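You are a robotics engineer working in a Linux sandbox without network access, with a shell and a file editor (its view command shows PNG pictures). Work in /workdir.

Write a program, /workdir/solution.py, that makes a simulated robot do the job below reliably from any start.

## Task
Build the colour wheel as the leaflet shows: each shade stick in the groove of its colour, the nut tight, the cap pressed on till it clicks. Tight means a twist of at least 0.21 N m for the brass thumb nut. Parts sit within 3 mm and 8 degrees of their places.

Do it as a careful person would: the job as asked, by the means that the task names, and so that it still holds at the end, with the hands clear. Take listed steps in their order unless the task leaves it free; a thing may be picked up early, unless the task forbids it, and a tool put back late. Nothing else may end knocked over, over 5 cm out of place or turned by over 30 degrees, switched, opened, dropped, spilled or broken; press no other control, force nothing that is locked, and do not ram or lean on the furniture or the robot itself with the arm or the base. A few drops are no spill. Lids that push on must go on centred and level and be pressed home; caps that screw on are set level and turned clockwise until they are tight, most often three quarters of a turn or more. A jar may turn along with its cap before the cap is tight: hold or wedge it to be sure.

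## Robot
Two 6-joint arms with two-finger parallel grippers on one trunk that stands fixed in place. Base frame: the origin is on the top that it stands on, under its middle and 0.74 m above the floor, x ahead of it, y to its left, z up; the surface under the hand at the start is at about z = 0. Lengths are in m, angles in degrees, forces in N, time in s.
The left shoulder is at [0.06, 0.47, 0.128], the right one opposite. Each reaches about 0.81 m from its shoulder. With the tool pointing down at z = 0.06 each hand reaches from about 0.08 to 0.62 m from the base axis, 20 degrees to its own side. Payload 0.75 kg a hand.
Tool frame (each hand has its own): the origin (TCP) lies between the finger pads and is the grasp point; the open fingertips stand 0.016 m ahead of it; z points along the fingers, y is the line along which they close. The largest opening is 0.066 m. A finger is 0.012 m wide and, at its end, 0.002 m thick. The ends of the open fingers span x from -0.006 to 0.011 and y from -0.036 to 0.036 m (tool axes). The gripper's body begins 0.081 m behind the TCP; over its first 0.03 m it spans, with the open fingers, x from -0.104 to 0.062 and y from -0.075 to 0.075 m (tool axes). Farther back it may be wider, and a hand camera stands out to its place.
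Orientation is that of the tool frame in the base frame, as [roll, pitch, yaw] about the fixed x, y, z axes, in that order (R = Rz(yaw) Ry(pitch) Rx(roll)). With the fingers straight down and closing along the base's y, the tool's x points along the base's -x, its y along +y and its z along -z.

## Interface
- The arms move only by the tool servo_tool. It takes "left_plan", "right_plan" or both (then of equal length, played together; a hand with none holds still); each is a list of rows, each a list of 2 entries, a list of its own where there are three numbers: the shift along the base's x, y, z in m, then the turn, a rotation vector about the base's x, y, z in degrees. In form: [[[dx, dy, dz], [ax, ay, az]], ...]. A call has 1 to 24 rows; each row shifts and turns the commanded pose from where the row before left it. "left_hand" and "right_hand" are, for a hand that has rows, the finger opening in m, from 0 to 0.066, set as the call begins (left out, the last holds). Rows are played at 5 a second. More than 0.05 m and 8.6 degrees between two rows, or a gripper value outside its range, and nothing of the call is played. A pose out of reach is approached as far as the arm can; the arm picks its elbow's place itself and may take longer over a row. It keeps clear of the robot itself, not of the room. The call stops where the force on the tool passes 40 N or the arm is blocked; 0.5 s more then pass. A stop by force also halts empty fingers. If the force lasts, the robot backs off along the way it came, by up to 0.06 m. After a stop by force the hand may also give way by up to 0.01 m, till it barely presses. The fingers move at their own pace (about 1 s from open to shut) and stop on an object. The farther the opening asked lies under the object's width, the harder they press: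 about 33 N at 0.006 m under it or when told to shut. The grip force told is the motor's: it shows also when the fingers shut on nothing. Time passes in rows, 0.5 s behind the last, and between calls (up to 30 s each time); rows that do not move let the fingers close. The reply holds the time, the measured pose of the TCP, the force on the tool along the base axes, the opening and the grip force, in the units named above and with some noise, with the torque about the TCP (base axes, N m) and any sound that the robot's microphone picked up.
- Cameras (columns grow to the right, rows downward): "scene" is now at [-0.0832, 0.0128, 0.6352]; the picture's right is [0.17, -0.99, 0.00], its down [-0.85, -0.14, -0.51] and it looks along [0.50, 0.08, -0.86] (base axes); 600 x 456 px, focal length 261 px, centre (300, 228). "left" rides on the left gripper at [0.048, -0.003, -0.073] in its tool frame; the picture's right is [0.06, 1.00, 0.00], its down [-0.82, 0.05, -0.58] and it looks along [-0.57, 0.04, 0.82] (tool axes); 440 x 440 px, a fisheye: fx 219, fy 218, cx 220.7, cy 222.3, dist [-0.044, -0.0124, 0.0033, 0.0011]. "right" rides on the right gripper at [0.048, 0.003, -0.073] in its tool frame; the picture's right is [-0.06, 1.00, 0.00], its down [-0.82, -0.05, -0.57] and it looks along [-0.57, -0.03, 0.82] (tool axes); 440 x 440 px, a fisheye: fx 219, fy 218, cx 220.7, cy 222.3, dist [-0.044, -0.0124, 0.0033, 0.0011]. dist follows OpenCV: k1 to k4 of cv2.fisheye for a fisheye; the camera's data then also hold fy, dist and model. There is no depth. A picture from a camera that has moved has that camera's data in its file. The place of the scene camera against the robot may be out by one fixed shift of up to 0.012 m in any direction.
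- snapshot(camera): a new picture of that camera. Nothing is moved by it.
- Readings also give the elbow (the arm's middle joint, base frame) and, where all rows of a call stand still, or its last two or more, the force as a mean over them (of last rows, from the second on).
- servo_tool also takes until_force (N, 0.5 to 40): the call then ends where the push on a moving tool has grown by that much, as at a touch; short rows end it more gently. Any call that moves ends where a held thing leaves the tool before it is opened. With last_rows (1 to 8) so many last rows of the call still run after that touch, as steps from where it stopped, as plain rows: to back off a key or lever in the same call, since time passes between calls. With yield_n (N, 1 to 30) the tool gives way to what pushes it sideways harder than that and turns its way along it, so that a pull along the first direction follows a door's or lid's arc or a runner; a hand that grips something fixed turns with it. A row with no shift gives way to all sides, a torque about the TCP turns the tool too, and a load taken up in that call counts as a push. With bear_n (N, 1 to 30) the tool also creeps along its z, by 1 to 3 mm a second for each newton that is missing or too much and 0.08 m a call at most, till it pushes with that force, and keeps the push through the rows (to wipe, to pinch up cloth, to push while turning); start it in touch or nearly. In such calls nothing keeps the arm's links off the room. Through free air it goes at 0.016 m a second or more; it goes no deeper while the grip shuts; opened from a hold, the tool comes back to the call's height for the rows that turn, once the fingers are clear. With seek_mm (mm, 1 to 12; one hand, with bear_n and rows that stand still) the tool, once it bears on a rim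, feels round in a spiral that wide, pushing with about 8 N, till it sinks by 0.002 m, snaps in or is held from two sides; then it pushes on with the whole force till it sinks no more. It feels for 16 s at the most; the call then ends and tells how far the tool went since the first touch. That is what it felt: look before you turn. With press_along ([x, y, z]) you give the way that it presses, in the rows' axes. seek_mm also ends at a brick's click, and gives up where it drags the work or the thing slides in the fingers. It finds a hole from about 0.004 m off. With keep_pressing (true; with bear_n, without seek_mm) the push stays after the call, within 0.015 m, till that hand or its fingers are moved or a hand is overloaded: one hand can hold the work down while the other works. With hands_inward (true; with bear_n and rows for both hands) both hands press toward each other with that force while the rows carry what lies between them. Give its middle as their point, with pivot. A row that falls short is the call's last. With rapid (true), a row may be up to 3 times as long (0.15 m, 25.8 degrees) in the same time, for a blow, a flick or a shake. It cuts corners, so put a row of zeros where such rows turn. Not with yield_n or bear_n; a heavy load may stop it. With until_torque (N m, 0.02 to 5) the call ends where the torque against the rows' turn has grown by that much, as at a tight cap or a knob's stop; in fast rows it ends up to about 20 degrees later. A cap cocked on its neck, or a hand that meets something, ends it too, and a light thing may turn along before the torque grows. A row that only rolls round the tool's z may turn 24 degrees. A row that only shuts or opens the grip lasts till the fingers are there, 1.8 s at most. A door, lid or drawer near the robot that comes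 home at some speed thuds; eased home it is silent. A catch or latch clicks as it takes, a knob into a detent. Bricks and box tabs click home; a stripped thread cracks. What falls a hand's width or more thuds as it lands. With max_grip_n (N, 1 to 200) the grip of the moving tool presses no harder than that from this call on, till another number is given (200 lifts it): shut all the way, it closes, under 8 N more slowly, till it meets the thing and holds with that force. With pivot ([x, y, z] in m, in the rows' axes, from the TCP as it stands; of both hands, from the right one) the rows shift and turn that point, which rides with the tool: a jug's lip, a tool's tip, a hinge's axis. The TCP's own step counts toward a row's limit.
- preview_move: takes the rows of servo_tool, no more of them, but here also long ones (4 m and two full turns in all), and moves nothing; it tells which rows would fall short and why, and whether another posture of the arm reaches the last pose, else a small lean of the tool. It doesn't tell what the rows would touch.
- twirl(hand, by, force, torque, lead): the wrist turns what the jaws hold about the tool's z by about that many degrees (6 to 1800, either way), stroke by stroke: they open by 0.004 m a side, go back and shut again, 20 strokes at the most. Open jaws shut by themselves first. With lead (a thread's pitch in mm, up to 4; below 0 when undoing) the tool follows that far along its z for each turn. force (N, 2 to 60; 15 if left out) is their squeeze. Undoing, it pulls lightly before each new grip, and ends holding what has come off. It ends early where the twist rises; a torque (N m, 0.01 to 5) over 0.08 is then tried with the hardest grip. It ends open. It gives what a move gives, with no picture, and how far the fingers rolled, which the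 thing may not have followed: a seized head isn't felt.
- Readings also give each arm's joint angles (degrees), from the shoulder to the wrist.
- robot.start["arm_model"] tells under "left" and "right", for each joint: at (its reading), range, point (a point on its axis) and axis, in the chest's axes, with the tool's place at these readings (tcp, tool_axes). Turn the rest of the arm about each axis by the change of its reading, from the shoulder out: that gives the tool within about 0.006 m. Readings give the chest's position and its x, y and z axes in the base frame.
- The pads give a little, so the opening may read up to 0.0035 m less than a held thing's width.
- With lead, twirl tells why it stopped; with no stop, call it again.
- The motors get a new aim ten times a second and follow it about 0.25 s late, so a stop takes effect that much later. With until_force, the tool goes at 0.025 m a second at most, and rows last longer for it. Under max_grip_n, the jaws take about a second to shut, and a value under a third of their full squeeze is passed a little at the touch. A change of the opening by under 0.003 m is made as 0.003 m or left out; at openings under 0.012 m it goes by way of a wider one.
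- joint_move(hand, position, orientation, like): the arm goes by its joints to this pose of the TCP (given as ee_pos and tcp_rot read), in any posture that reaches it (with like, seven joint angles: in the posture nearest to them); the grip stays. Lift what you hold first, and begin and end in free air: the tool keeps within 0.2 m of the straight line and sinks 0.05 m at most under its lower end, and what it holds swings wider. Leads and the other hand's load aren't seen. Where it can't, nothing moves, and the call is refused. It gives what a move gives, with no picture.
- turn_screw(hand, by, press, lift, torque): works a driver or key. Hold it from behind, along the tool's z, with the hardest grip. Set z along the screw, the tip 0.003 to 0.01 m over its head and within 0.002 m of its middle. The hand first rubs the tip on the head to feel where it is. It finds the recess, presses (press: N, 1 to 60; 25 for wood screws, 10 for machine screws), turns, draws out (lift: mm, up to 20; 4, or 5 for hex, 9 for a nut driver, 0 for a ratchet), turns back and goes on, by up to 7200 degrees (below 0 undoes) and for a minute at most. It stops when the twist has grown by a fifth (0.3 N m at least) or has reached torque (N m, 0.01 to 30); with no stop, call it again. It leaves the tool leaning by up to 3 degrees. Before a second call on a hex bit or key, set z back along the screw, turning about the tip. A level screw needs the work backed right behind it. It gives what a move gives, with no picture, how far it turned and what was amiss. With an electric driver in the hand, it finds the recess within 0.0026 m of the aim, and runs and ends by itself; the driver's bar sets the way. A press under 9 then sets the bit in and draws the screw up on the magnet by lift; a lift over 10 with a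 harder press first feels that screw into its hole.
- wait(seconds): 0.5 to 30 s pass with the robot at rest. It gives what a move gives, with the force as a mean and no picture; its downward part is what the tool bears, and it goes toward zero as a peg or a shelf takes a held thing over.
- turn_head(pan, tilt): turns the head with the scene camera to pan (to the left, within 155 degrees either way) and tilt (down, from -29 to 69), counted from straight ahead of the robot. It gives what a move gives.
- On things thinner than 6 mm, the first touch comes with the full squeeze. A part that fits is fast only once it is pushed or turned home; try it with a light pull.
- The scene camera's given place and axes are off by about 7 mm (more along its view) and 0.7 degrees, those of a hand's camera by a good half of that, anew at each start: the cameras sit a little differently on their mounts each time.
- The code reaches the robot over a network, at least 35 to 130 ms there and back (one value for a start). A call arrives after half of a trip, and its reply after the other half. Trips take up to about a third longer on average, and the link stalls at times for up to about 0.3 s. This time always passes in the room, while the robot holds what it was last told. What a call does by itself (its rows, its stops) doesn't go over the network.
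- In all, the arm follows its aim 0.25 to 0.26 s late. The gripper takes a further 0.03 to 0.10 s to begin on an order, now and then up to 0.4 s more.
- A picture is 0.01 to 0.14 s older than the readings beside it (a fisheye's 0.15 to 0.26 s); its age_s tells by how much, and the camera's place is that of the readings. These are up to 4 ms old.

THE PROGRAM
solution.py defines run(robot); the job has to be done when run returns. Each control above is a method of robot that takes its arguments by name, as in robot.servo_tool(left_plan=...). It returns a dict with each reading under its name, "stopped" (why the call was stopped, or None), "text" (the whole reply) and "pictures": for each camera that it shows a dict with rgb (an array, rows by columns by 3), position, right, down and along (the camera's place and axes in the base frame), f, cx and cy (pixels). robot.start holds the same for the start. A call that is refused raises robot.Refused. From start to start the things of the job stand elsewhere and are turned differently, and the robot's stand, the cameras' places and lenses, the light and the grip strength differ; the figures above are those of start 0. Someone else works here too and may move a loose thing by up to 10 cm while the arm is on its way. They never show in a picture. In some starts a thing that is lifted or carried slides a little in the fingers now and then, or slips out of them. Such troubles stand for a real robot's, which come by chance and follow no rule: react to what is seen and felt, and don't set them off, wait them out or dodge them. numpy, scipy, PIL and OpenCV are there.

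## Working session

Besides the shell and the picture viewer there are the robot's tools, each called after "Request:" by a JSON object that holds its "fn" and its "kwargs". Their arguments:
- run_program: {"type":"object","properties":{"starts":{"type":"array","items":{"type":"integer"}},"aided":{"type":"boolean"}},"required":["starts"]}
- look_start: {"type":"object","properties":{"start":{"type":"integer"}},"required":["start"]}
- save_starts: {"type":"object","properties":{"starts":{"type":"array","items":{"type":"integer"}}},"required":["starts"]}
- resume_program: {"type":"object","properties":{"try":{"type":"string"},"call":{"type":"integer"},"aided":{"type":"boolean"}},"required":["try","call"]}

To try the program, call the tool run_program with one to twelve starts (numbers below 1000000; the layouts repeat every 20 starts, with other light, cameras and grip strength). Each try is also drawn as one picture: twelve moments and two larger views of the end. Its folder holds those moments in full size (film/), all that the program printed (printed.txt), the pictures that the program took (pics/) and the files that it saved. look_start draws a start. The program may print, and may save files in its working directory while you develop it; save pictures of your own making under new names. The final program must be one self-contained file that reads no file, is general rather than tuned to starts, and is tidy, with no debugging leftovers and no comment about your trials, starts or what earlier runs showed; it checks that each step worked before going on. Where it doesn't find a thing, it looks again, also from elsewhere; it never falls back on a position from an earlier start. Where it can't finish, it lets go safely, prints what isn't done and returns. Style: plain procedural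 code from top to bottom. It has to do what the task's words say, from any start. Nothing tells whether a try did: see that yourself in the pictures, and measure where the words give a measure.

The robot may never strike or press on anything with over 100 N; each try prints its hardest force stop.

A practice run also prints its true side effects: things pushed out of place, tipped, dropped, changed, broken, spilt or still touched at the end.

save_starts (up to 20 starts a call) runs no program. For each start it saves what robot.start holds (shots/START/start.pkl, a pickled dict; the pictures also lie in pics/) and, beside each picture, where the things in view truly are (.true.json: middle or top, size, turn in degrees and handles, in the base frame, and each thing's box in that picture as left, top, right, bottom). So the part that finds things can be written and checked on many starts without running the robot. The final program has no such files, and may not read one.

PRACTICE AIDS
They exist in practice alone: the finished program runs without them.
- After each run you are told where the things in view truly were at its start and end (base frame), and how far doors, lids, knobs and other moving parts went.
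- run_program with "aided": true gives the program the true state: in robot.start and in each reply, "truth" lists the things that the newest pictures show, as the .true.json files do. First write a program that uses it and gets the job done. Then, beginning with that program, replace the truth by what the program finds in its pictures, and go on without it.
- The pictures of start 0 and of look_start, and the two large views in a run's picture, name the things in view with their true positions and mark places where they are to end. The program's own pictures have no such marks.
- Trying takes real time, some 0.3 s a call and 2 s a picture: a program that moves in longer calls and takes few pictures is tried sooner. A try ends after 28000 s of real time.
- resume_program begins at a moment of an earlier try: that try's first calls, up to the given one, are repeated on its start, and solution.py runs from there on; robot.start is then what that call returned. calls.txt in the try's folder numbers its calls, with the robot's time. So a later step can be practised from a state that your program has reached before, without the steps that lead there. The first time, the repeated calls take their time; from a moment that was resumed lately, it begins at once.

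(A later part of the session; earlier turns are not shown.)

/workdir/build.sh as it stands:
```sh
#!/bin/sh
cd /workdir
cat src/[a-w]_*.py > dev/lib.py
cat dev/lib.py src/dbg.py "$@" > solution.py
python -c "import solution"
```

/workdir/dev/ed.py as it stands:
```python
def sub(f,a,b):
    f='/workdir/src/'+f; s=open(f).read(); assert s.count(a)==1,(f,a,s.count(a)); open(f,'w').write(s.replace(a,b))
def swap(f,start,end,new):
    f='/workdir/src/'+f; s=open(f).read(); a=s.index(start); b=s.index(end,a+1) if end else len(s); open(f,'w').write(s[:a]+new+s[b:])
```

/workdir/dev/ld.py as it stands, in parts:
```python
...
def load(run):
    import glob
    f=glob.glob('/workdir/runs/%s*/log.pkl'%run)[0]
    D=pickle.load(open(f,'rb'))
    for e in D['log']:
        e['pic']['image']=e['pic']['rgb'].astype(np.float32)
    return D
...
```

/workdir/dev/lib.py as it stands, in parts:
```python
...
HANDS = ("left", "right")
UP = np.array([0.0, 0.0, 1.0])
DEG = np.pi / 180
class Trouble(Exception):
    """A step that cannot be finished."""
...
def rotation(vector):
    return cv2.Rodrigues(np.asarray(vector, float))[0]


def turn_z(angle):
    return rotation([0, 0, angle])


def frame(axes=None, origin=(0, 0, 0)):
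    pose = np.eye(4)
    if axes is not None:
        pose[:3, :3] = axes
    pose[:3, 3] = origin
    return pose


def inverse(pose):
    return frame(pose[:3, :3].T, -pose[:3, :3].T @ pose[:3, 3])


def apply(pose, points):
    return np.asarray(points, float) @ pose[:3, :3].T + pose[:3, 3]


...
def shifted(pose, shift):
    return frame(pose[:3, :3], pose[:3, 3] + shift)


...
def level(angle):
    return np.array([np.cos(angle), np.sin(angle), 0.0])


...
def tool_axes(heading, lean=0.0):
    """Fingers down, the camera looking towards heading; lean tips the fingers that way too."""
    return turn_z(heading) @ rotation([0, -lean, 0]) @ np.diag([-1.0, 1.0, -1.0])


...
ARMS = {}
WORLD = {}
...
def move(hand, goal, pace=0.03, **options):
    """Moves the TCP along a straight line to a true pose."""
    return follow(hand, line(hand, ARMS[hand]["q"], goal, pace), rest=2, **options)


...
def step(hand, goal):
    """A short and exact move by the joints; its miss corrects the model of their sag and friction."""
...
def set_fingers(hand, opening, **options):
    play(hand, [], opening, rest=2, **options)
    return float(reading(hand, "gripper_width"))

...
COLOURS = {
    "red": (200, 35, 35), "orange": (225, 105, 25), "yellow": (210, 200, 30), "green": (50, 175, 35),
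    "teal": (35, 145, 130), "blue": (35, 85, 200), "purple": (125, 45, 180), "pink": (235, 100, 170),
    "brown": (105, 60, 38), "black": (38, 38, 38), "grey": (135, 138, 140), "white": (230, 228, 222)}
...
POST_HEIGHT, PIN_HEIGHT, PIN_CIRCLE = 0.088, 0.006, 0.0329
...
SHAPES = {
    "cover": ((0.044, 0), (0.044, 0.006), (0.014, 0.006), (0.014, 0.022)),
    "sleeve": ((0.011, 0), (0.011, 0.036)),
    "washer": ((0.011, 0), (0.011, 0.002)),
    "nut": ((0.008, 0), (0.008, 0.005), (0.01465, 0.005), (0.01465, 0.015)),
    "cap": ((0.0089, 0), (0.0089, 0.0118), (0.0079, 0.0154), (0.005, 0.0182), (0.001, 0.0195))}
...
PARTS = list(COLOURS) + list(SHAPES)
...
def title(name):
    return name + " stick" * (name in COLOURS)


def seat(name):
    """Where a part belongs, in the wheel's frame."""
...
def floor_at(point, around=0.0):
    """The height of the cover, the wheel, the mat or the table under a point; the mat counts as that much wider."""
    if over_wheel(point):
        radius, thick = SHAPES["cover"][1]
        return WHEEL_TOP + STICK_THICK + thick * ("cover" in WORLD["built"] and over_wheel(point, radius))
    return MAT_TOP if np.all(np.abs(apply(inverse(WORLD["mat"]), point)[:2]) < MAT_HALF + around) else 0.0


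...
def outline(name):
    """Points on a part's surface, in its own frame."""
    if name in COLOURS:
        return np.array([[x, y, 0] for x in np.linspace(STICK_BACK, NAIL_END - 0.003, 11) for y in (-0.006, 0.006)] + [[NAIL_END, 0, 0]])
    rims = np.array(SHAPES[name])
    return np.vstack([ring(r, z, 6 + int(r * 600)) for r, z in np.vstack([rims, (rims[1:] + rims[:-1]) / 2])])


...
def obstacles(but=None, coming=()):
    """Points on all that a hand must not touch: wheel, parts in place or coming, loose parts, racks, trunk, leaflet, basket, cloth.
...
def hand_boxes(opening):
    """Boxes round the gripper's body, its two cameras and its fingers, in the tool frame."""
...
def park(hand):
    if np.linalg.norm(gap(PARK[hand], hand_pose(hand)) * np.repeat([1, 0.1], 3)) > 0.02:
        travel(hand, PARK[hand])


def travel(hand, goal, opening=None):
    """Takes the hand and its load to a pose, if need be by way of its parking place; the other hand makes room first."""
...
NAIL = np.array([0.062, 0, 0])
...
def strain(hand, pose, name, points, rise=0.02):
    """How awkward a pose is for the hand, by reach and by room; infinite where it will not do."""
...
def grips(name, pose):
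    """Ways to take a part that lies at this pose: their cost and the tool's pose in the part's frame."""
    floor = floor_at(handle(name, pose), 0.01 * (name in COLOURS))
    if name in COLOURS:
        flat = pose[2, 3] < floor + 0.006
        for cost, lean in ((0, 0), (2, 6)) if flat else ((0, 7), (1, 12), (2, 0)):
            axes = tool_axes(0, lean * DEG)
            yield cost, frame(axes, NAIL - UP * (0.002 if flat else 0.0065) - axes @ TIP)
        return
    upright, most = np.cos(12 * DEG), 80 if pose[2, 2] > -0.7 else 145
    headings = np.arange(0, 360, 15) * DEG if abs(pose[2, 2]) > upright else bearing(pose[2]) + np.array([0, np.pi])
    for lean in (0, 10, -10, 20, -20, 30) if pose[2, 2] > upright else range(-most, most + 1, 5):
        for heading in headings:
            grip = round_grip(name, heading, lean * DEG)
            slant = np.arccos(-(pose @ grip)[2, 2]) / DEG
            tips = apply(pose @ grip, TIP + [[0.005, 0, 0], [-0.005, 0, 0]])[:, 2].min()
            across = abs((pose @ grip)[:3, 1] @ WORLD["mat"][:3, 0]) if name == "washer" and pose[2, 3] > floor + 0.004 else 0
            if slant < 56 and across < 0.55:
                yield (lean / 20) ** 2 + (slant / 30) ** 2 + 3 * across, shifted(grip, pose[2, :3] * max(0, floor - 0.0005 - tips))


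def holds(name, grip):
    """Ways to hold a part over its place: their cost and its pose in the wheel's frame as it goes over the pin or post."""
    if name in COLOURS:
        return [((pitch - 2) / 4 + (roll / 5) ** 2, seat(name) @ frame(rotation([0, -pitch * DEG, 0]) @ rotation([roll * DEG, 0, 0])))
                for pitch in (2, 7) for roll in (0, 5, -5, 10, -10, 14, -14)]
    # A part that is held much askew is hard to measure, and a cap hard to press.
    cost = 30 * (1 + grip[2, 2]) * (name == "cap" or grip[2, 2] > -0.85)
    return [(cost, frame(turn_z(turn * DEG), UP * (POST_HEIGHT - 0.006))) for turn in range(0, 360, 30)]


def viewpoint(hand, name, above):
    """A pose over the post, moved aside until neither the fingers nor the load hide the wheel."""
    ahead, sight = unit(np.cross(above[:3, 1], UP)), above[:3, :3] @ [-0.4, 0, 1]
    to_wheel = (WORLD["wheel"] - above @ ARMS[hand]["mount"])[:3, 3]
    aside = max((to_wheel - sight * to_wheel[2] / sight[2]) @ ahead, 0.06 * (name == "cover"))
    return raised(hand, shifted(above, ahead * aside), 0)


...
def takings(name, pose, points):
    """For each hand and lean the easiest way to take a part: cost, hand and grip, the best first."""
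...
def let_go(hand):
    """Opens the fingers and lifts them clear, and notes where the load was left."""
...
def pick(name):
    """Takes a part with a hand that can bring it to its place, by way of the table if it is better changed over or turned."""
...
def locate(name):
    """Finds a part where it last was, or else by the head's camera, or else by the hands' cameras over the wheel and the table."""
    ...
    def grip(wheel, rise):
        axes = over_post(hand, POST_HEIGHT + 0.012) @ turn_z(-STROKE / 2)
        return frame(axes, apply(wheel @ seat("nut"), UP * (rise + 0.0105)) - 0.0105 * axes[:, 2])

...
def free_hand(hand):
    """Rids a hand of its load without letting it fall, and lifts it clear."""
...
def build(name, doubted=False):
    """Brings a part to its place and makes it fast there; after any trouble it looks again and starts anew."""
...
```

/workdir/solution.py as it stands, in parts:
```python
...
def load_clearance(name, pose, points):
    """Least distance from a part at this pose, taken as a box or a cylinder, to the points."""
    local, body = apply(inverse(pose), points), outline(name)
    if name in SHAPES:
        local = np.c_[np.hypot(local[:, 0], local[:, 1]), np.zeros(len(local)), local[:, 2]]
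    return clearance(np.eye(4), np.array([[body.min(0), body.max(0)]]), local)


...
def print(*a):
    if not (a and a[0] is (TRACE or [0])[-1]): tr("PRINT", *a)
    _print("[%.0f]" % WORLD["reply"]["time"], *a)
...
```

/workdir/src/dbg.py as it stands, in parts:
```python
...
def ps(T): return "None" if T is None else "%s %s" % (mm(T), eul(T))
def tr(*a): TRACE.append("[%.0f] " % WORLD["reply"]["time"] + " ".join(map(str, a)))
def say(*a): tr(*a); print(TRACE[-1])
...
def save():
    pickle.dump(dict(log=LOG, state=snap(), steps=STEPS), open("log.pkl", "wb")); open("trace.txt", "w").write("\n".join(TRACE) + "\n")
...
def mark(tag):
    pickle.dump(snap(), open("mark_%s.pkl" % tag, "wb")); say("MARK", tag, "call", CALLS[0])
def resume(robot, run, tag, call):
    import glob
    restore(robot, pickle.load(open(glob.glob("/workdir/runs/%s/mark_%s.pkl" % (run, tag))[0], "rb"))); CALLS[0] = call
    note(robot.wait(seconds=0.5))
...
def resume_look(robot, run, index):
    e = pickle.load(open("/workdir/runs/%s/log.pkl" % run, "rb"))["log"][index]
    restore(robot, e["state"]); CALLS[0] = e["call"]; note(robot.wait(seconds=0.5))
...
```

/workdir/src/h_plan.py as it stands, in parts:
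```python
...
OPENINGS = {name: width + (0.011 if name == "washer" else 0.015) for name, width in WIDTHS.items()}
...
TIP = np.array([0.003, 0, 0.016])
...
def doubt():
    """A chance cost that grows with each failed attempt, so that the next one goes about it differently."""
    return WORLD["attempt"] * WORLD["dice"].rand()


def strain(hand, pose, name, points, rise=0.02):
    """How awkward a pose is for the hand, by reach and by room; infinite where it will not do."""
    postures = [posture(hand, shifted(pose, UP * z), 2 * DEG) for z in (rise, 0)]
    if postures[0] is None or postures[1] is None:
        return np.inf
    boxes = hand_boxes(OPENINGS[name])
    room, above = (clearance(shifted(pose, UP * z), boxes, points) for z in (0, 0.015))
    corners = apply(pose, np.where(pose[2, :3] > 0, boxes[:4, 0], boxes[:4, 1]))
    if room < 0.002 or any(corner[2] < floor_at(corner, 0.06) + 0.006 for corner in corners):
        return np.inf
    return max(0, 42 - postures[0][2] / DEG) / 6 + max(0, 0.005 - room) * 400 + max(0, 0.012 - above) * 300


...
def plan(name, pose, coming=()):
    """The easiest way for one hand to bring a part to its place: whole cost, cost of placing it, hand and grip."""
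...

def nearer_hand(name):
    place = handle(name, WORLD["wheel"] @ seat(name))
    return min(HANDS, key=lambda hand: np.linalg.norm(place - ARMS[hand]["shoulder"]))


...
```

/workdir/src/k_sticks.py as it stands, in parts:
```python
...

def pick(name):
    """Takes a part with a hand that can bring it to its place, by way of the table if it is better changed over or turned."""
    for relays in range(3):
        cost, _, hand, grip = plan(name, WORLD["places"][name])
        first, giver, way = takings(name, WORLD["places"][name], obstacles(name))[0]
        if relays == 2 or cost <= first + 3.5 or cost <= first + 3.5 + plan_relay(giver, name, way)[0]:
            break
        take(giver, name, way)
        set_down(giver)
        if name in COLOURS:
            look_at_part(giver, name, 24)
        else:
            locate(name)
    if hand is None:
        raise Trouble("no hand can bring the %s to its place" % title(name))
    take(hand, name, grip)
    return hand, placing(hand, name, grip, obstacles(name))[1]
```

Request:
{"fn": "resume_program", "kwargs": {"try": "041_start117", "call": 551}}

```text
start 117: the program ran to its end; ended at 1061 s after 206 calls; force stops 0; side effects: none; picture: runs/049_start117/film.png
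truly, at the start (base frame, m): wheel stand middle [0.317, 0.002, 0.071], turned -89.0 degrees; red shade stick middle [0.337, 0.254, 0.019], turned 91.0 degrees; orange shade stick middle [0.386, -0.225, 0.019], turned -89.0 degrees; yellow shade stick middle [0.205, 0.252, 0.019], turned 91.0 degrees; green shade stick middle [0.254, -0.226, 0.019], turned -89.0 degrees; teal shade stick middle [0.425, 0.255, 0.019], turned 91.0 degrees; blue shade stick middle [0.298, -0.226, 0.019], turned -89.0 degrees; purple shade stick middle [0.249, 0.253, 0.019], turned 91.0 degrees; pink shade stick middle [0.43, -0.224, 0.019], turned -89.0 degrees; brown shade stick middle [0.21, -0.227, 0.019], turned -89.0 degrees; black shade stick middle [0.381, 0.254, 0.019], turned 91.0 degrees; grey shade stick middle [0.342, -0.225, 0.019], turned -89.0 degrees; white shade stick middle [0.293, 0.253, 0.019], turned 91.0 degrees; black wheel cover middle [0.386, 0.15, 0.019], turned -89.0 degrees; pink grip sleeve middle [0.425, -0.043, 0.026], turned -97.0 degrees; wide washer middle [0.319, -0.136, 0.017], turned -89.0 degrees
truly, at the end (base frame, m): wheel stand middle [0.317, 0.002, 0.071], turned -90.0 degrees; red shade stick middle [0.384, 0.001, 0.048], turned 1.0 degrees; orange shade stick middle [0.374, -0.032, 0.048], turned -30.0 degrees; yellow shade stick middle [0.35, -0.056, 0.048], turned -60.0 degrees; green shade stick middle [0.317, -0.064, 0.048], turned -91.0 degrees; teal shade stick middle [0.284, -0.056, 0.048], turned -119.0 degrees; blue shade stick middle [0.259, -0.032, 0.048], turned -150.0 degrees; purple shade stick middle [0.251, 0.002, 0.048], turned 180.0 degrees; pink shade stick middle [0.26, 0.036, 0.048], turned 150.0 degrees; brown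 shade stick middle [0.284, 0.059, 0.048], turned 120.0 degrees; black shade stick middle [0.318, 0.068, 0.048], turned 90.0 degrees; grey shade stick middle [0.351, 0.059, 0.048], turned 60.0 degrees; white shade stick middle [0.375, 0.034, 0.048], turned 30.0 degrees; black wheel cover middle [0.317, 0.002, 0.059], turned -1.0 degrees; pink grip sleeve middle [0.317, 0.002, 0.088], turned -39.0 degrees; wide washer middle [0.317, 0.001, 0.107], turned -28.0 degrees
[999] The nut took a twist of 0.34 N m.
```

```bash
cd /workdir && cat > src/x8.py <<'E'
def run(robot):
    try:
        resume_look(robot, "048_start117", 4)
        for name in PARTS:
            if name not in WORLD["built"]: build(name, name == "nut")
        for hand in HANDS:
            free_hand(hand); park(hand)
    except Exception:
        traceback.print_exc()
    tr("END"); save()
E
./build.sh src/x8.py
```

```text
(no output)
```

Request:
{"fn": "resume_program", "kwargs": {"try": "048_start117", "call": 571}}

```text
start 117: the program ran to its end; ended at 1111 s after 216 calls; force stops 0; side effects: none; picture: runs/050_start117/film.png
truly, at the start (base frame, m): wheel stand middle [0.317, 0.002, 0.071], turned -89.0 degrees; red shade stick middle [0.337, 0.254, 0.019], turned 91.0 degrees; orange shade stick middle [0.386, -0.225, 0.019], turned -89.0 degrees; yellow shade stick middle [0.205, 0.252, 0.019], turned 91.0 degrees; green shade stick middle [0.254, -0.226, 0.019], turned -89.0 degrees; teal shade stick middle [0.425, 0.255, 0.019], turned 91.0 degrees; blue shade stick middle [0.298, -0.226, 0.019], turned -89.0 degrees; purple shade stick middle [0.249, 0.253, 0.019], turned 91.0 degrees; pink shade stick middle [0.43, -0.224, 0.019], turned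 -89.0 degrees; brown shade stick middle [0.21, -0.227, 0.019], turned -89.0 degrees; black shade stick middle [0.381, 0.254, 0.019], turned 91.0 degrees; grey shade stick middle [0.342, -0.225, 0.019], turned -89.0 degrees; white shade stick middle [0.293, 0.253, 0.019], turned 91.0 degrees; black wheel cover middle [0.386, 0.15, 0.019], turned -89.0 degrees; pink grip sleeve middle [0.425, -0.043, 0.026], turned -97.0 degrees; wide washer middle [0.319, -0.136, 0.017], turned -89.0 degrees
truly, at the end (base frame, m): wheel stand middle [0.318, 0.002, 0.071], turned -90.0 degrees; red shade stick middle [0.384, 0.002, 0.048], turned 1.0 degrees; orange shade stick middle [0.375, -0.032, 0.048], turned -30.0 degrees; yellow shade stick middle [0.351, -0.056, 0.048], turned -60.0 degrees; green shade stick middle [0.317, -0.064, 0.048], turned -91.0 degrees; teal shade stick middle [0.285, -0.056, 0.048], turned -119.0 degrees; blue shade stick middle [0.26, -0.032, 0.048], turned -150.0 degrees; purple shade stick middle [0.251, 0.002, 0.048], turned -180.0 degrees; pink shade stick middle [0.26, 0.035, 0.048], turned 150.0 degrees; brown shade stick middle [0.285, 0.059, 0.048], turned 120.0 degrees; black shade stick middle [0.318, 0.068, 0.048], turned 90.0 degrees; grey shade stick middle [0.351, 0.059, 0.048], turned 60.0 degrees; white shade stick middle [0.375, 0.034, 0.048], turned 30.0 degrees; black wheel cover middle [0.318, 0.002, 0.059], turned 0.0 degrees; pink grip sleeve middle [0.318, 0.002, 0.088], turned -39.0 degrees; wide washer middle [0.318, 0.001, 0.107], turned -27.0 degrees
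[1046] The nut took a twist of 0.35 N m.
```

```bash
cd /workdir && grep -E "INSPECT|anyhow|PLAN|heard|BUILT|fingers 0.0 " runs/050_start117/trace.txt | cut -c1-150 | head -12; grep -E "heard|BUILT" runs/050_start117/trace.txt | cut -c1-100; grep -n "BUILT" runs/041_start112/trace.txt
```

```text
[765]    ! None ['heard: thud']
[784]    anyhow nut [238.1 339.5   1.3] [-0.4  0.  -0. ] 0.78 True
[784]   INSPECT nut [233.5 339.    0. ] [0. 0. 0.] True
[784] PLAN nut 0.2 0.2 left [ 1.7 -1.  18.5] [180.   0. 150.]
[799]    fingers 0.0 0.0291 16.0
[826]    fingers 0.0 0.0288 33.0
[851]    fingers 0.0 0.0288 33.3
[876]    fingers 0.0 0.0288 33.1
[902]    fingers 0.0 0.0288 33.3
[928]    fingers 0.0 0.0288 32.6
[953]    fingers 0.0 0.0288 33.0
[977]    fingers 0.0 0.0285 32.7
[765]    ! None ['heard: thud']
[1046] BUILT nut call 739
[1101]    ! None ['heard: snap']
[1104] BUILT cap call 783
303:[128] BUILT red call 82
338:[155] BUILT orange call 106
395:[215] BUILT yellow call 152
432:[236] BUILT green call 175
471:[278] BUILT teal call 209
506:[312] BUILT blue call 234
547:[356] BUILT purple call 268
586:[398] BUILT pink call 301
619:[430] BUILT brown call 326
655:[457] BUILT black call 350
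714:[521] BUILT grey call 398
748:[544] BUILT white call 421
767:[560] BUILT yellow call 429
840:[612] BUILT cover call 469
885:[654] BUILT sleeve call 508
929:[698] BUILT washer call 549
1077:[958] BUILT nut call 703
1123:[1004] BUILT cap call 743
```

```bash
cd /workdir && cat > src/x8.py <<'E'
def lay(name, angle, radius, turn=0):
    if name in SHAPES: locate(name)
    hand, hold = pick(name)
    arm = ARMS[hand]
    for a in np.arange(angle, angle + 360, 30) * DEG:
        if name in SHAPES: spots = [frame(turn_z(t * DEG), level(a) * radius + UP * 0.006) for t in range(0, 360, 30)]
        else: spots = [frame(turn_z(a + turn * DEG), level(a) * radius + UP * 0.008) @ frame(None, -NAIL)]
        for spot in spots:
            goal = WORLD["wheel"] @ spot @ inverse(arm["held"])
            if strain(hand, goal, name, obstacles(name)) < 2: break
        else: continue
        break
    travel(hand, shifted(goal, UP * 0.02)); step(hand, goal); let_go(hand)
    say("LAID", name, ps(WORLD["places"].pop(name))); mark("laid_" + name)
def run(robot):
    try:
        if robot.start["time"] > 500:
            resume(robot, "041_start112", "sleeve", 508)
            for name, angle, radius in (("washer", 140, 0.064), ("nut", 200, 0.055), ("cap", 250, 0.06)):
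                lay(name, angle, radius)
                build(name, True)
        else:
            resume(robot, "041_start112", "green", 175)
            for name, angle, radius, turn in (("teal", 90, 0.06, 70), ("blue", 100, 0.1, 30)):
                lay(name, angle, radius, turn)
                build(name, True)
            check_sticks = None
        for hand in HANDS:
            free_hand(hand); park(hand)
    except Exception:
        traceback.print_exc()
    tr("END"); save()
E
./build.sh src/x8.py
```

```text
(no output)
```

Request:
{"fn": "resume_program", "kwargs": {"try": "041_start112", "call": 508}}

```text
start 112: the program ran to its end; ended at 681 s after 18 calls; force stops 0; side effects: cw washer is still touched; picture: runs/051_start112/film.png
truly, at the start (base frame, m): wheel stand middle [0.37, 0.007, 0.071], turned -90.0 degrees; red shade stick middle [0.392, 0.258, 0.019], turned 90.0 degrees; orange shade stick middle [0.436, -0.221, 0.019], turned -90.0 degrees; yellow shade stick middle [0.26, 0.258, 0.019], turned 90.0 degrees; green shade stick middle [0.304, -0.221, 0.019], turned -90.0 degrees; teal shade stick middle [0.48, 0.258, 0.019], turned 90.0 degrees; blue shade stick middle [0.348, -0.221, 0.019], turned -90.0 degrees; purple shade stick middle [0.304, 0.258, 0.019], turned 90.0 degrees; pink shade stick middle [0.48, -0.221, 0.019], turned -90.0 degrees; brown shade stick middle [0.26, -0.221, 0.019], turned -90.0 degrees; black shade stick middle [0.436, 0.258, 0.019], turned 90.0 degrees; grey shade stick middle [0.392, -0.221, 0.019], turned -90.0 degrees; white shade stick middle [0.348, 0.258, 0.019], turned 90.0 degrees; black wheel cover middle [0.44, 0.154, 0.019], turned -90.0 degrees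; pink grip sleeve middle [0.501, -0.026, 0.026], turned -149.0 degrees; wide washer middle [0.37, -0.131, 0.017], turned -90.0 degrees
truly, at the end (base frame, m): wheel stand middle [0.37, 0.007, 0.071], turned -90.0 degrees; red shade stick middle [0.436, 0.007, 0.048], turned 0.0 degrees; orange shade stick middle [0.427, -0.026, 0.048], turned -30.0 degrees; yellow shade stick middle [0.404, -0.05, 0.048], turned -60.0 degrees; green shade stick middle [0.37, -0.059, 0.048], turned -91.0 degrees; teal shade stick middle [0.337, -0.051, 0.048], turned -119.0 degrees; blue shade stick middle [0.313, -0.027, 0.048], turned -150.0 degrees; purple shade stick middle [0.303, 0.007, 0.048], turned 180.0 degrees; pink shade stick middle [0.312, 0.04, 0.048], turned 150.0 degrees; brown shade stick middle [0.337, 0.064, 0.048], turned 120.0 degrees; black shade stick middle [0.37, 0.073, 0.048], turned 90.0 degrees; grey shade stick middle [0.403, 0.065, 0.048], turned 61.0 degrees; white shade stick middle [0.428, 0.04, 0.048], turned 30.0 degrees; black wheel cover middle [0.37, 0.007, 0.06], turned -85.0 degrees; pink grip sleeve middle [0.37, 0.007, 0.088], turned -151.0 degrees; wide washer middle [0.333, 0.042, 0.076], turned -120.0 degrees
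Traceback (most recent call last):
  File "solution.py", line 1967, in run
    lay(name, angle, radius)
    ~~~^^^^^^^^^^^^^^^^^^^^^
  File "solution.py", line 1960, in lay
    travel(hand, shifted(goal, UP * 0.02)); step(hand, goal); let_go(hand)
                                            ~~~~^^^^^^^^^^^^
  File "solution.py", line 1887, in step
    q0 = ARMS[h]["q"].copy(); goal = line(h, q0, g)[-1]; r = _step(h, g); tr("   step", er(h, g))
                                     ~~~~^^^^^^^^^^
  File "solution.py", line 228, in line
    raise Trouble("a pose is out of the %s arm's reach" % hand)
<run_path>.Trouble: a pose is out of the right arm's reach
```

Request:
{"fn": "resume_program", "kwargs": {"try": "041_start112", "call": 175}}

```text
start 112: the program ran to its end; ended at 259 s after 15 calls; force stops 0; side effects: cw teal is still touched; picture: runs/052_start112/film.png
truly, at the start (base frame, m): wheel stand middle [0.37, 0.007, 0.071], turned -90.0 degrees; red shade stick middle [0.392, 0.258, 0.019], turned 90.0 degrees; orange shade stick middle [0.436, -0.221, 0.019], turned -90.0 degrees; yellow shade stick middle [0.26, 0.258, 0.019], turned 90.0 degrees; green shade stick middle [0.304, -0.221, 0.019], turned -90.0 degrees; teal shade stick middle [0.48, 0.258, 0.019], turned 90.0 degrees; blue shade stick middle [0.348, -0.221, 0.019], turned -90.0 degrees; purple shade stick middle [0.304, 0.258, 0.019], turned 90.0 degrees; pink shade stick middle [0.48, -0.221, 0.019], turned -90.0 degrees; brown shade stick middle [0.26, -0.221, 0.019], turned -90.0 degrees; black shade stick middle [0.436, 0.258, 0.019], turned 90.0 degrees; grey shade stick middle [0.392, -0.221, 0.019], turned -90.0 degrees; white shade stick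 middle [0.348, 0.258, 0.019], turned 90.0 degrees; black wheel cover middle [0.44, 0.154, 0.019], turned -90.0 degrees; pink grip sleeve middle [0.501, -0.026, 0.026], turned -149.0 degrees; wide washer middle [0.37, -0.131, 0.017], turned -90.0 degrees
truly, at the end (base frame, m): wheel stand middle [0.37, 0.007, 0.071], turned -90.0 degrees; red shade stick middle [0.436, 0.007, 0.048], turned 0.0 degrees; orange shade stick middle [0.427, -0.026, 0.048], turned -30.0 degrees; yellow shade stick middle [0.404, -0.05, 0.048], turned -60.0 degrees; green shade stick middle [0.371, -0.06, 0.048], turned -90.0 degrees; teal shade stick middle [0.211, 0.343, 0.221], turned 0.0 degrees; blue shade stick middle [0.348, -0.221, 0.019], turned -90.0 degrees; purple shade stick middle [0.304, 0.258, 0.019], turned 90.0 degrees; pink shade stick middle [0.48, -0.221, 0.019], turned -90.0 degrees; brown shade stick middle [0.26, -0.221, 0.019], turned -90.0 degrees; black shade stick middle [0.436, 0.258, 0.019], turned 90.0 degrees; grey shade stick middle [0.392, -0.221, 0.019], turned -90.0 degrees; white shade stick middle [0.348, 0.258, 0.019], turned 90.0 degrees; black wheel cover middle [0.44, 0.154, 0.019], turned -90.0 degrees; pink grip sleeve middle [0.501, -0.026, 0.026], turned -149.0 degrees; wide washer middle [0.37, -0.131, 0.017], turned -90.0 degrees
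Traceback (most recent call last):
  File "solution.py", line 1972, in run
    lay(name, angle, radius, turn)
    ~~~^^^^^^^^^^^^^^^^^^^^^^^^^^^
  File "solution.py", line 1960, in lay
    travel(hand, shifted(goal, UP * 0.02)); step(hand, goal); let_go(hand)
    ~~~~~~^^^^^^^^^^^^^^^^^^^^^^^^^^^^^^^^
  File "solution.py", line 1874, in g
    r = f(*a, **k); after(r, *a, **k); return r
  File "solution.py", line 994, in travel
    raise Trouble("the %s hand finds no clear way" % hand)
<run_path>.Trouble: the left hand finds no clear way
```

```bash
cd /workdir && python - <<'E'
p='src/x8.py'; s=open(p).read()
a=s.index('def lay'); b=s.index('def run')
s='''def spot_for(hand, name, angle, radius, turn):
    arm = ARMS[hand]
    for a in np.arange(angle, angle + 360, 30) * DEG:
        if name in SHAPES: spots = [frame(turn_z(t * DEG), level(a) * radius + UP * 0.012) for t in range(0, 360, 30)]
        else: spots = [frame(turn_z(a + t * turn * DEG), level(a) * radius + UP * 0.014) @ frame(None, -NAIL) for t in (1, -1)]
        for spot in spots:
            goal = WORLD["wheel"] @ spot @ inverse(arm["held"])
            if strain(hand, goal, name, obstacles(name)) < 4 and load_clearance(name, goal @ arm["held"], obstacles()) > 0.003: return goal
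def lay(name, angle, radius, turn=0):
    if name in SHAPES: locate(name)
    hand, hold = pick(name)
    goal = spot_for(hand, name, angle, radius, turn)
    travel(hand, shifted(goal, UP * 0.02)); step(hand, shifted(goal, -UP * 0.004)); let_go(hand)
    say("LAID", name, ps(WORLD["places"].pop(name))); mark("laid_" + name)
'''+s[b:]
s=s.replace('            check_sticks = None\n','')
open(p,'w').write(s)
E
./build.sh src/x8.py && cat > /tmp/t.py <<'E'
import sys; sys.path.insert(0,'/workdir')
import solution as S, pickle, numpy as np
from solution import *
for run,name,args in (('051_start112','washer',(140,.064,0)),('052_start112','teal',(90,.06,70)),('052_start112','teal',(100,.1,30))):
    w,a=pickle.loads(pickle.load(open('/workdir/runs/%s/log.pkl'%run,'rb'))['state']); WORLD.update(w); ARMS.update(a)
    hand=[h for h in HANDS if ARMS[h]['load']][0]
    print(name,hand,ps(spot_for(hand,name,*args)))
E
python /tmp/t.py
```

```text
Traceback (most recent call last):
  File "/tmp/t.py", line 7, in <module>
    print(name,hand,ps(spot_for(hand,name,*args)))
    ~~~~~^^^^^^^^^^^^^^^^^^^^^^^^^^^^^^^^^^^^^^^^^
  File "/workdir/solution.py", line 1935, in print
    if not (a and a[0] is (TRACE or [0])[-1]): tr("PRINT", *a)
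                                               ~~^^^^^^^^^^^^^
  File "/workdir/solution.py", line 1862, in tr
    def tr(*a): TRACE.append("[%.0f] " % WORLD["reply"]["time"] + " ".join(map(str, a)))
                                         ~~~~~^^^^^^^^^
KeyError: 'reply'
```

```bash
cd /workdir && sed -i 's/WORLD.update(w);/WORLD.update(w, reply={"time":0});/' /tmp/t.py && python /tmp/t.py
```

```text
[0] washer right [322.   45.6  72.8] [179.5  11.2 179.5]
[0] teal left None
[0] teal left [354.8 102.6  69. ] [-178.7    5.8 -109.9]
```

```bash
cd /workdir && sed -i "s/('052_start112','teal',(90,.06,70)),/('052_start112','teal',(90,.06,40)),('052_start112','teal',(90,.068,55)),('052_start112','teal',(90,.07,90)),/" /tmp/t.py && python /tmp/t.py; sed -i 's/UP \* 0.014) @ frame(None, -NAIL)/UP * 0.016) @ frame(None, -NAIL)/; s/-UP \* 0.004)); let_go/-UP * 0.007)); let_go/' src/x8.py; ./build.sh src/x8.py; python /tmp/t.py
```

```text
[0] washer right [322.   45.6  72.8] [179.5  11.2 179.5]
[0] teal left [372.1  63.6  69.9] [-178.6    6.2 -129.9]
[0] teal left None
[0] teal left [369.8  73.8  69.7] [179.1   5.3  -0.1]
[0] teal left [354.8 102.6  69. ] [-178.7    5.8 -109.9]
[0] washer right [322.   45.6  72.8] [179.5  11.2 179.5]
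[0] teal left [372.1  63.6  71.9] [-178.6    6.2 -129.9]
[0] teal left None
[0] teal left [369.7  73.8  71.7] [179.1   5.3  -0.1]
[0] teal left [354.8 102.6  71. ] [-178.7    5.8 -109.9]
```

```bash
cd /workdir && sed -i 's/("teal", 90, 0.06, 70)/("teal", 90, 0.06, 40)/' src/x8.py && ./build.sh src/x8.py
```

```text
(no output)
```

Request:
{"fn": "resume_program", "kwargs": {"try": "041_start112", "call": 508}}

```text
start 112: the program ran to its end; ended at 1110 s after 302 calls; force stops 0; side effects: none; picture: runs/053_start112/film.png
truly, at the start (base frame, m): wheel stand middle [0.37, 0.007, 0.071], turned -90.0 degrees; red shade stick middle [0.392, 0.258, 0.019], turned 90.0 degrees; orange shade stick middle [0.436, -0.221, 0.019], turned -90.0 degrees; yellow shade stick middle [0.26, 0.258, 0.019], turned 90.0 degrees; green shade stick middle [0.304, -0.221, 0.019], turned -90.0 degrees; teal shade stick middle [0.48, 0.258, 0.019], turned 90.0 degrees; blue shade stick middle [0.348, -0.221, 0.019], turned -90.0 degrees; purple shade stick middle [0.304, 0.258, 0.019], turned 90.0 degrees; pink shade stick middle [0.48, -0.221, 0.019], turned -90.0 degrees; brown shade stick middle [0.26, -0.221, 0.019], turned -90.0 degrees; black shade stick middle [0.436, 0.258, 0.019], turned 90.0 degrees; grey shade stick middle [0.392, -0.221, 0.019], turned -90.0 degrees; white shade stick middle [0.348, 0.258, 0.019], turned 90.0 degrees; black wheel cover middle [0.44, 0.154, 0.019], turned -90.0 degrees; pink grip sleeve middle [0.501, -0.026, 0.026], turned -149.0 degrees; wide washer middle [0.37, -0.131, 0.017], turned -90.0 degrees
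truly, at the end (base frame, m): wheel stand middle [0.37, 0.007, 0.071], turned -90.0 degrees; red shade stick middle [0.436, 0.006, 0.048], turned -1.0 degrees; orange shade stick middle [0.427, -0.027, 0.048], turned -31.0 degrees; yellow shade stick middle [0.403, -0.051, 0.048], turned -60.0 degrees; green shade stick middle [0.369, -0.059, 0.048], turned -91.0 degrees; teal shade stick middle [0.337, -0.05, 0.048], turned -119.0 degrees; blue shade stick middle [0.312, -0.026, 0.048], turned -151.0 degrees; purple shade stick middle [0.303, 0.007, 0.048], turned 180.0 degrees; pink shade stick middle [0.313, 0.041, 0.048], turned 150.0 degrees; brown shade stick middle [0.337, 0.066, 0.048], turned 120.0 degrees; black shade stick middle [0.371, 0.074, 0.048], turned 90.0 degrees; grey shade stick middle [0.404, 0.064, 0.048], turned 60.0 degrees; white shade stick middle [0.428, 0.04, 0.048], turned 30.0 degrees; black wheel cover middle [0.37, 0.007, 0.059], turned -88.0 degrees; pink grip sleeve middle [0.37, 0.008, 0.088], turned -153.0 degrees; wide washer middle [0.37, 0.007, 0.107], turned -130.0 degrees
[684] [684] LAID washer [321.8  46.2  58.2] [ 0.7 -0.5 -0.2]
[684] [684] MARK laid_washer call 530
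[759] [759] LAID nut [318.7 -15.4  55.4] [ 0.1 -0.8 29.6]
[759] [759] MARK laid_nut call 589
[1024] The nut took a twist of 0.38 N m.
[1052] [1052] LAID cap [349.8 -52.6  52.4] [ 0.3 -0.4 -0.2]
[1052] [1052] MARK laid_cap call 763
```

Request:
{"fn": "resume_program", "kwargs": {"try": "041_start112", "call": 175}}

```text
start 112: the program ran to its end; ended at 581 s after 153 calls; force stops 0; side effects: none; picture: runs/054_start112/film.png
truly, at the start (base frame, m): wheel stand middle [0.37, 0.007, 0.071], turned -90.0 degrees; red shade stick middle [0.392, 0.258, 0.019], turned 90.0 degrees; orange shade stick middle [0.436, -0.221, 0.019], turned -90.0 degrees; yellow shade stick middle [0.26, 0.258, 0.019], turned 90.0 degrees; green shade stick middle [0.304, -0.221, 0.019], turned -90.0 degrees; teal shade stick middle [0.48, 0.258, 0.019], turned 90.0 degrees; blue shade stick middle [0.348, -0.221, 0.019], turned -90.0 degrees; purple shade stick middle [0.304, 0.258, 0.019], turned 90.0 degrees; pink shade stick middle [0.48, -0.221, 0.019], turned -90.0 degrees; brown shade stick middle [0.26, -0.221, 0.019], turned -90.0 degrees; black shade stick middle [0.436, 0.258, 0.019], turned 90.0 degrees; grey shade stick middle [0.392, -0.221, 0.019], turned -90.0 degrees; white shade stick middle [0.348, 0.258, 0.019], turned 90.0 degrees; black wheel cover middle [0.44, 0.154, 0.019], turned -90.0 degrees; pink grip sleeve middle [0.501, -0.026, 0.026], turned -149.0 degrees; wide washer middle [0.37, -0.131, 0.017], turned -90.0 degrees
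truly, at the end (base frame, m): wheel stand middle [0.37, 0.007, 0.071], turned -90.0 degrees; red shade stick middle [0.436, 0.007, 0.048], turned 0.0 degrees; orange shade stick middle [0.427, -0.026, 0.048], turned -30.0 degrees; yellow shade stick middle [0.404, -0.05, 0.048], turned -59.0 degrees; green shade stick middle [0.371, -0.059, 0.048], turned -90.0 degrees; teal shade stick middle [0.338, -0.051, 0.048], turned -118.0 degrees; blue shade stick middle [0.301, 0.081, 0.01], turned -142.0 degrees; purple shade stick middle [0.304, 0.258, 0.019], turned 90.0 degrees; pink shade stick middle [0.48, -0.221, 0.019], turned -90.0 degrees; brown shade stick middle [0.26, -0.221, 0.019], turned -90.0 degrees; black shade stick middle [0.436, 0.258, 0.019], turned 90.0 degrees; grey shade stick middle [0.392, -0.221, 0.019], turned -90.0 degrees; white shade stick middle [0.348, 0.258, 0.019], turned 90.0 degrees; black wheel cover middle [0.44, 0.154, 0.019], turned -90.0 degrees; pink grip sleeve middle [0.501, -0.026, 0.026], turned -149.0 degrees; wide washer middle [0.37, -0.131, 0.017], turned -90.0 degrees
[262] [262] LAID teal [330.5  14.5  62.1] [-2.   0.4 49.5]
[262] [262] MARK laid_teal call 194
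[360] [360] LAID blue [337.2  48.9  58.3] [   0.     0.2 -170.1]
[360] [360] MARK laid_blue call 252
[388] Trouble with the blue stick: no hand can bring the blue stick to its place.
[414] Trouble with the blue stick: no hand can bring the blue stick to its place.
[442] Trouble with the blue stick: no hand can bring the blue stick to its place.
[474] Trouble with the blue stick: no hand can bring the blue stick to its place.
[500] Trouble with the blue stick: no hand can bring the blue stick to its place.
[527] Trouble with the blue stick: no hand can bring the blue stick to its place.
[554] Trouble with the blue stick: no hand can bring the blue stick to its place.
[581] Trouble with the blue stick: no hand can bring the blue stick to its place.
Traceback (most recent call last):
  File "solution.py", line 1973, in run
    build(name, True)
    ~~~~~^^^^^^^^^^^^
  File "solution.py", line 1874, in g
    r = f(*a, **k); after(r, *a, **k); return r
  File "solution.py", line 1825, in build
    raise Trouble("the %s could not be put in its place" % title(name))
<run_path>.Trouble: the blue stick could not be put in its place
```

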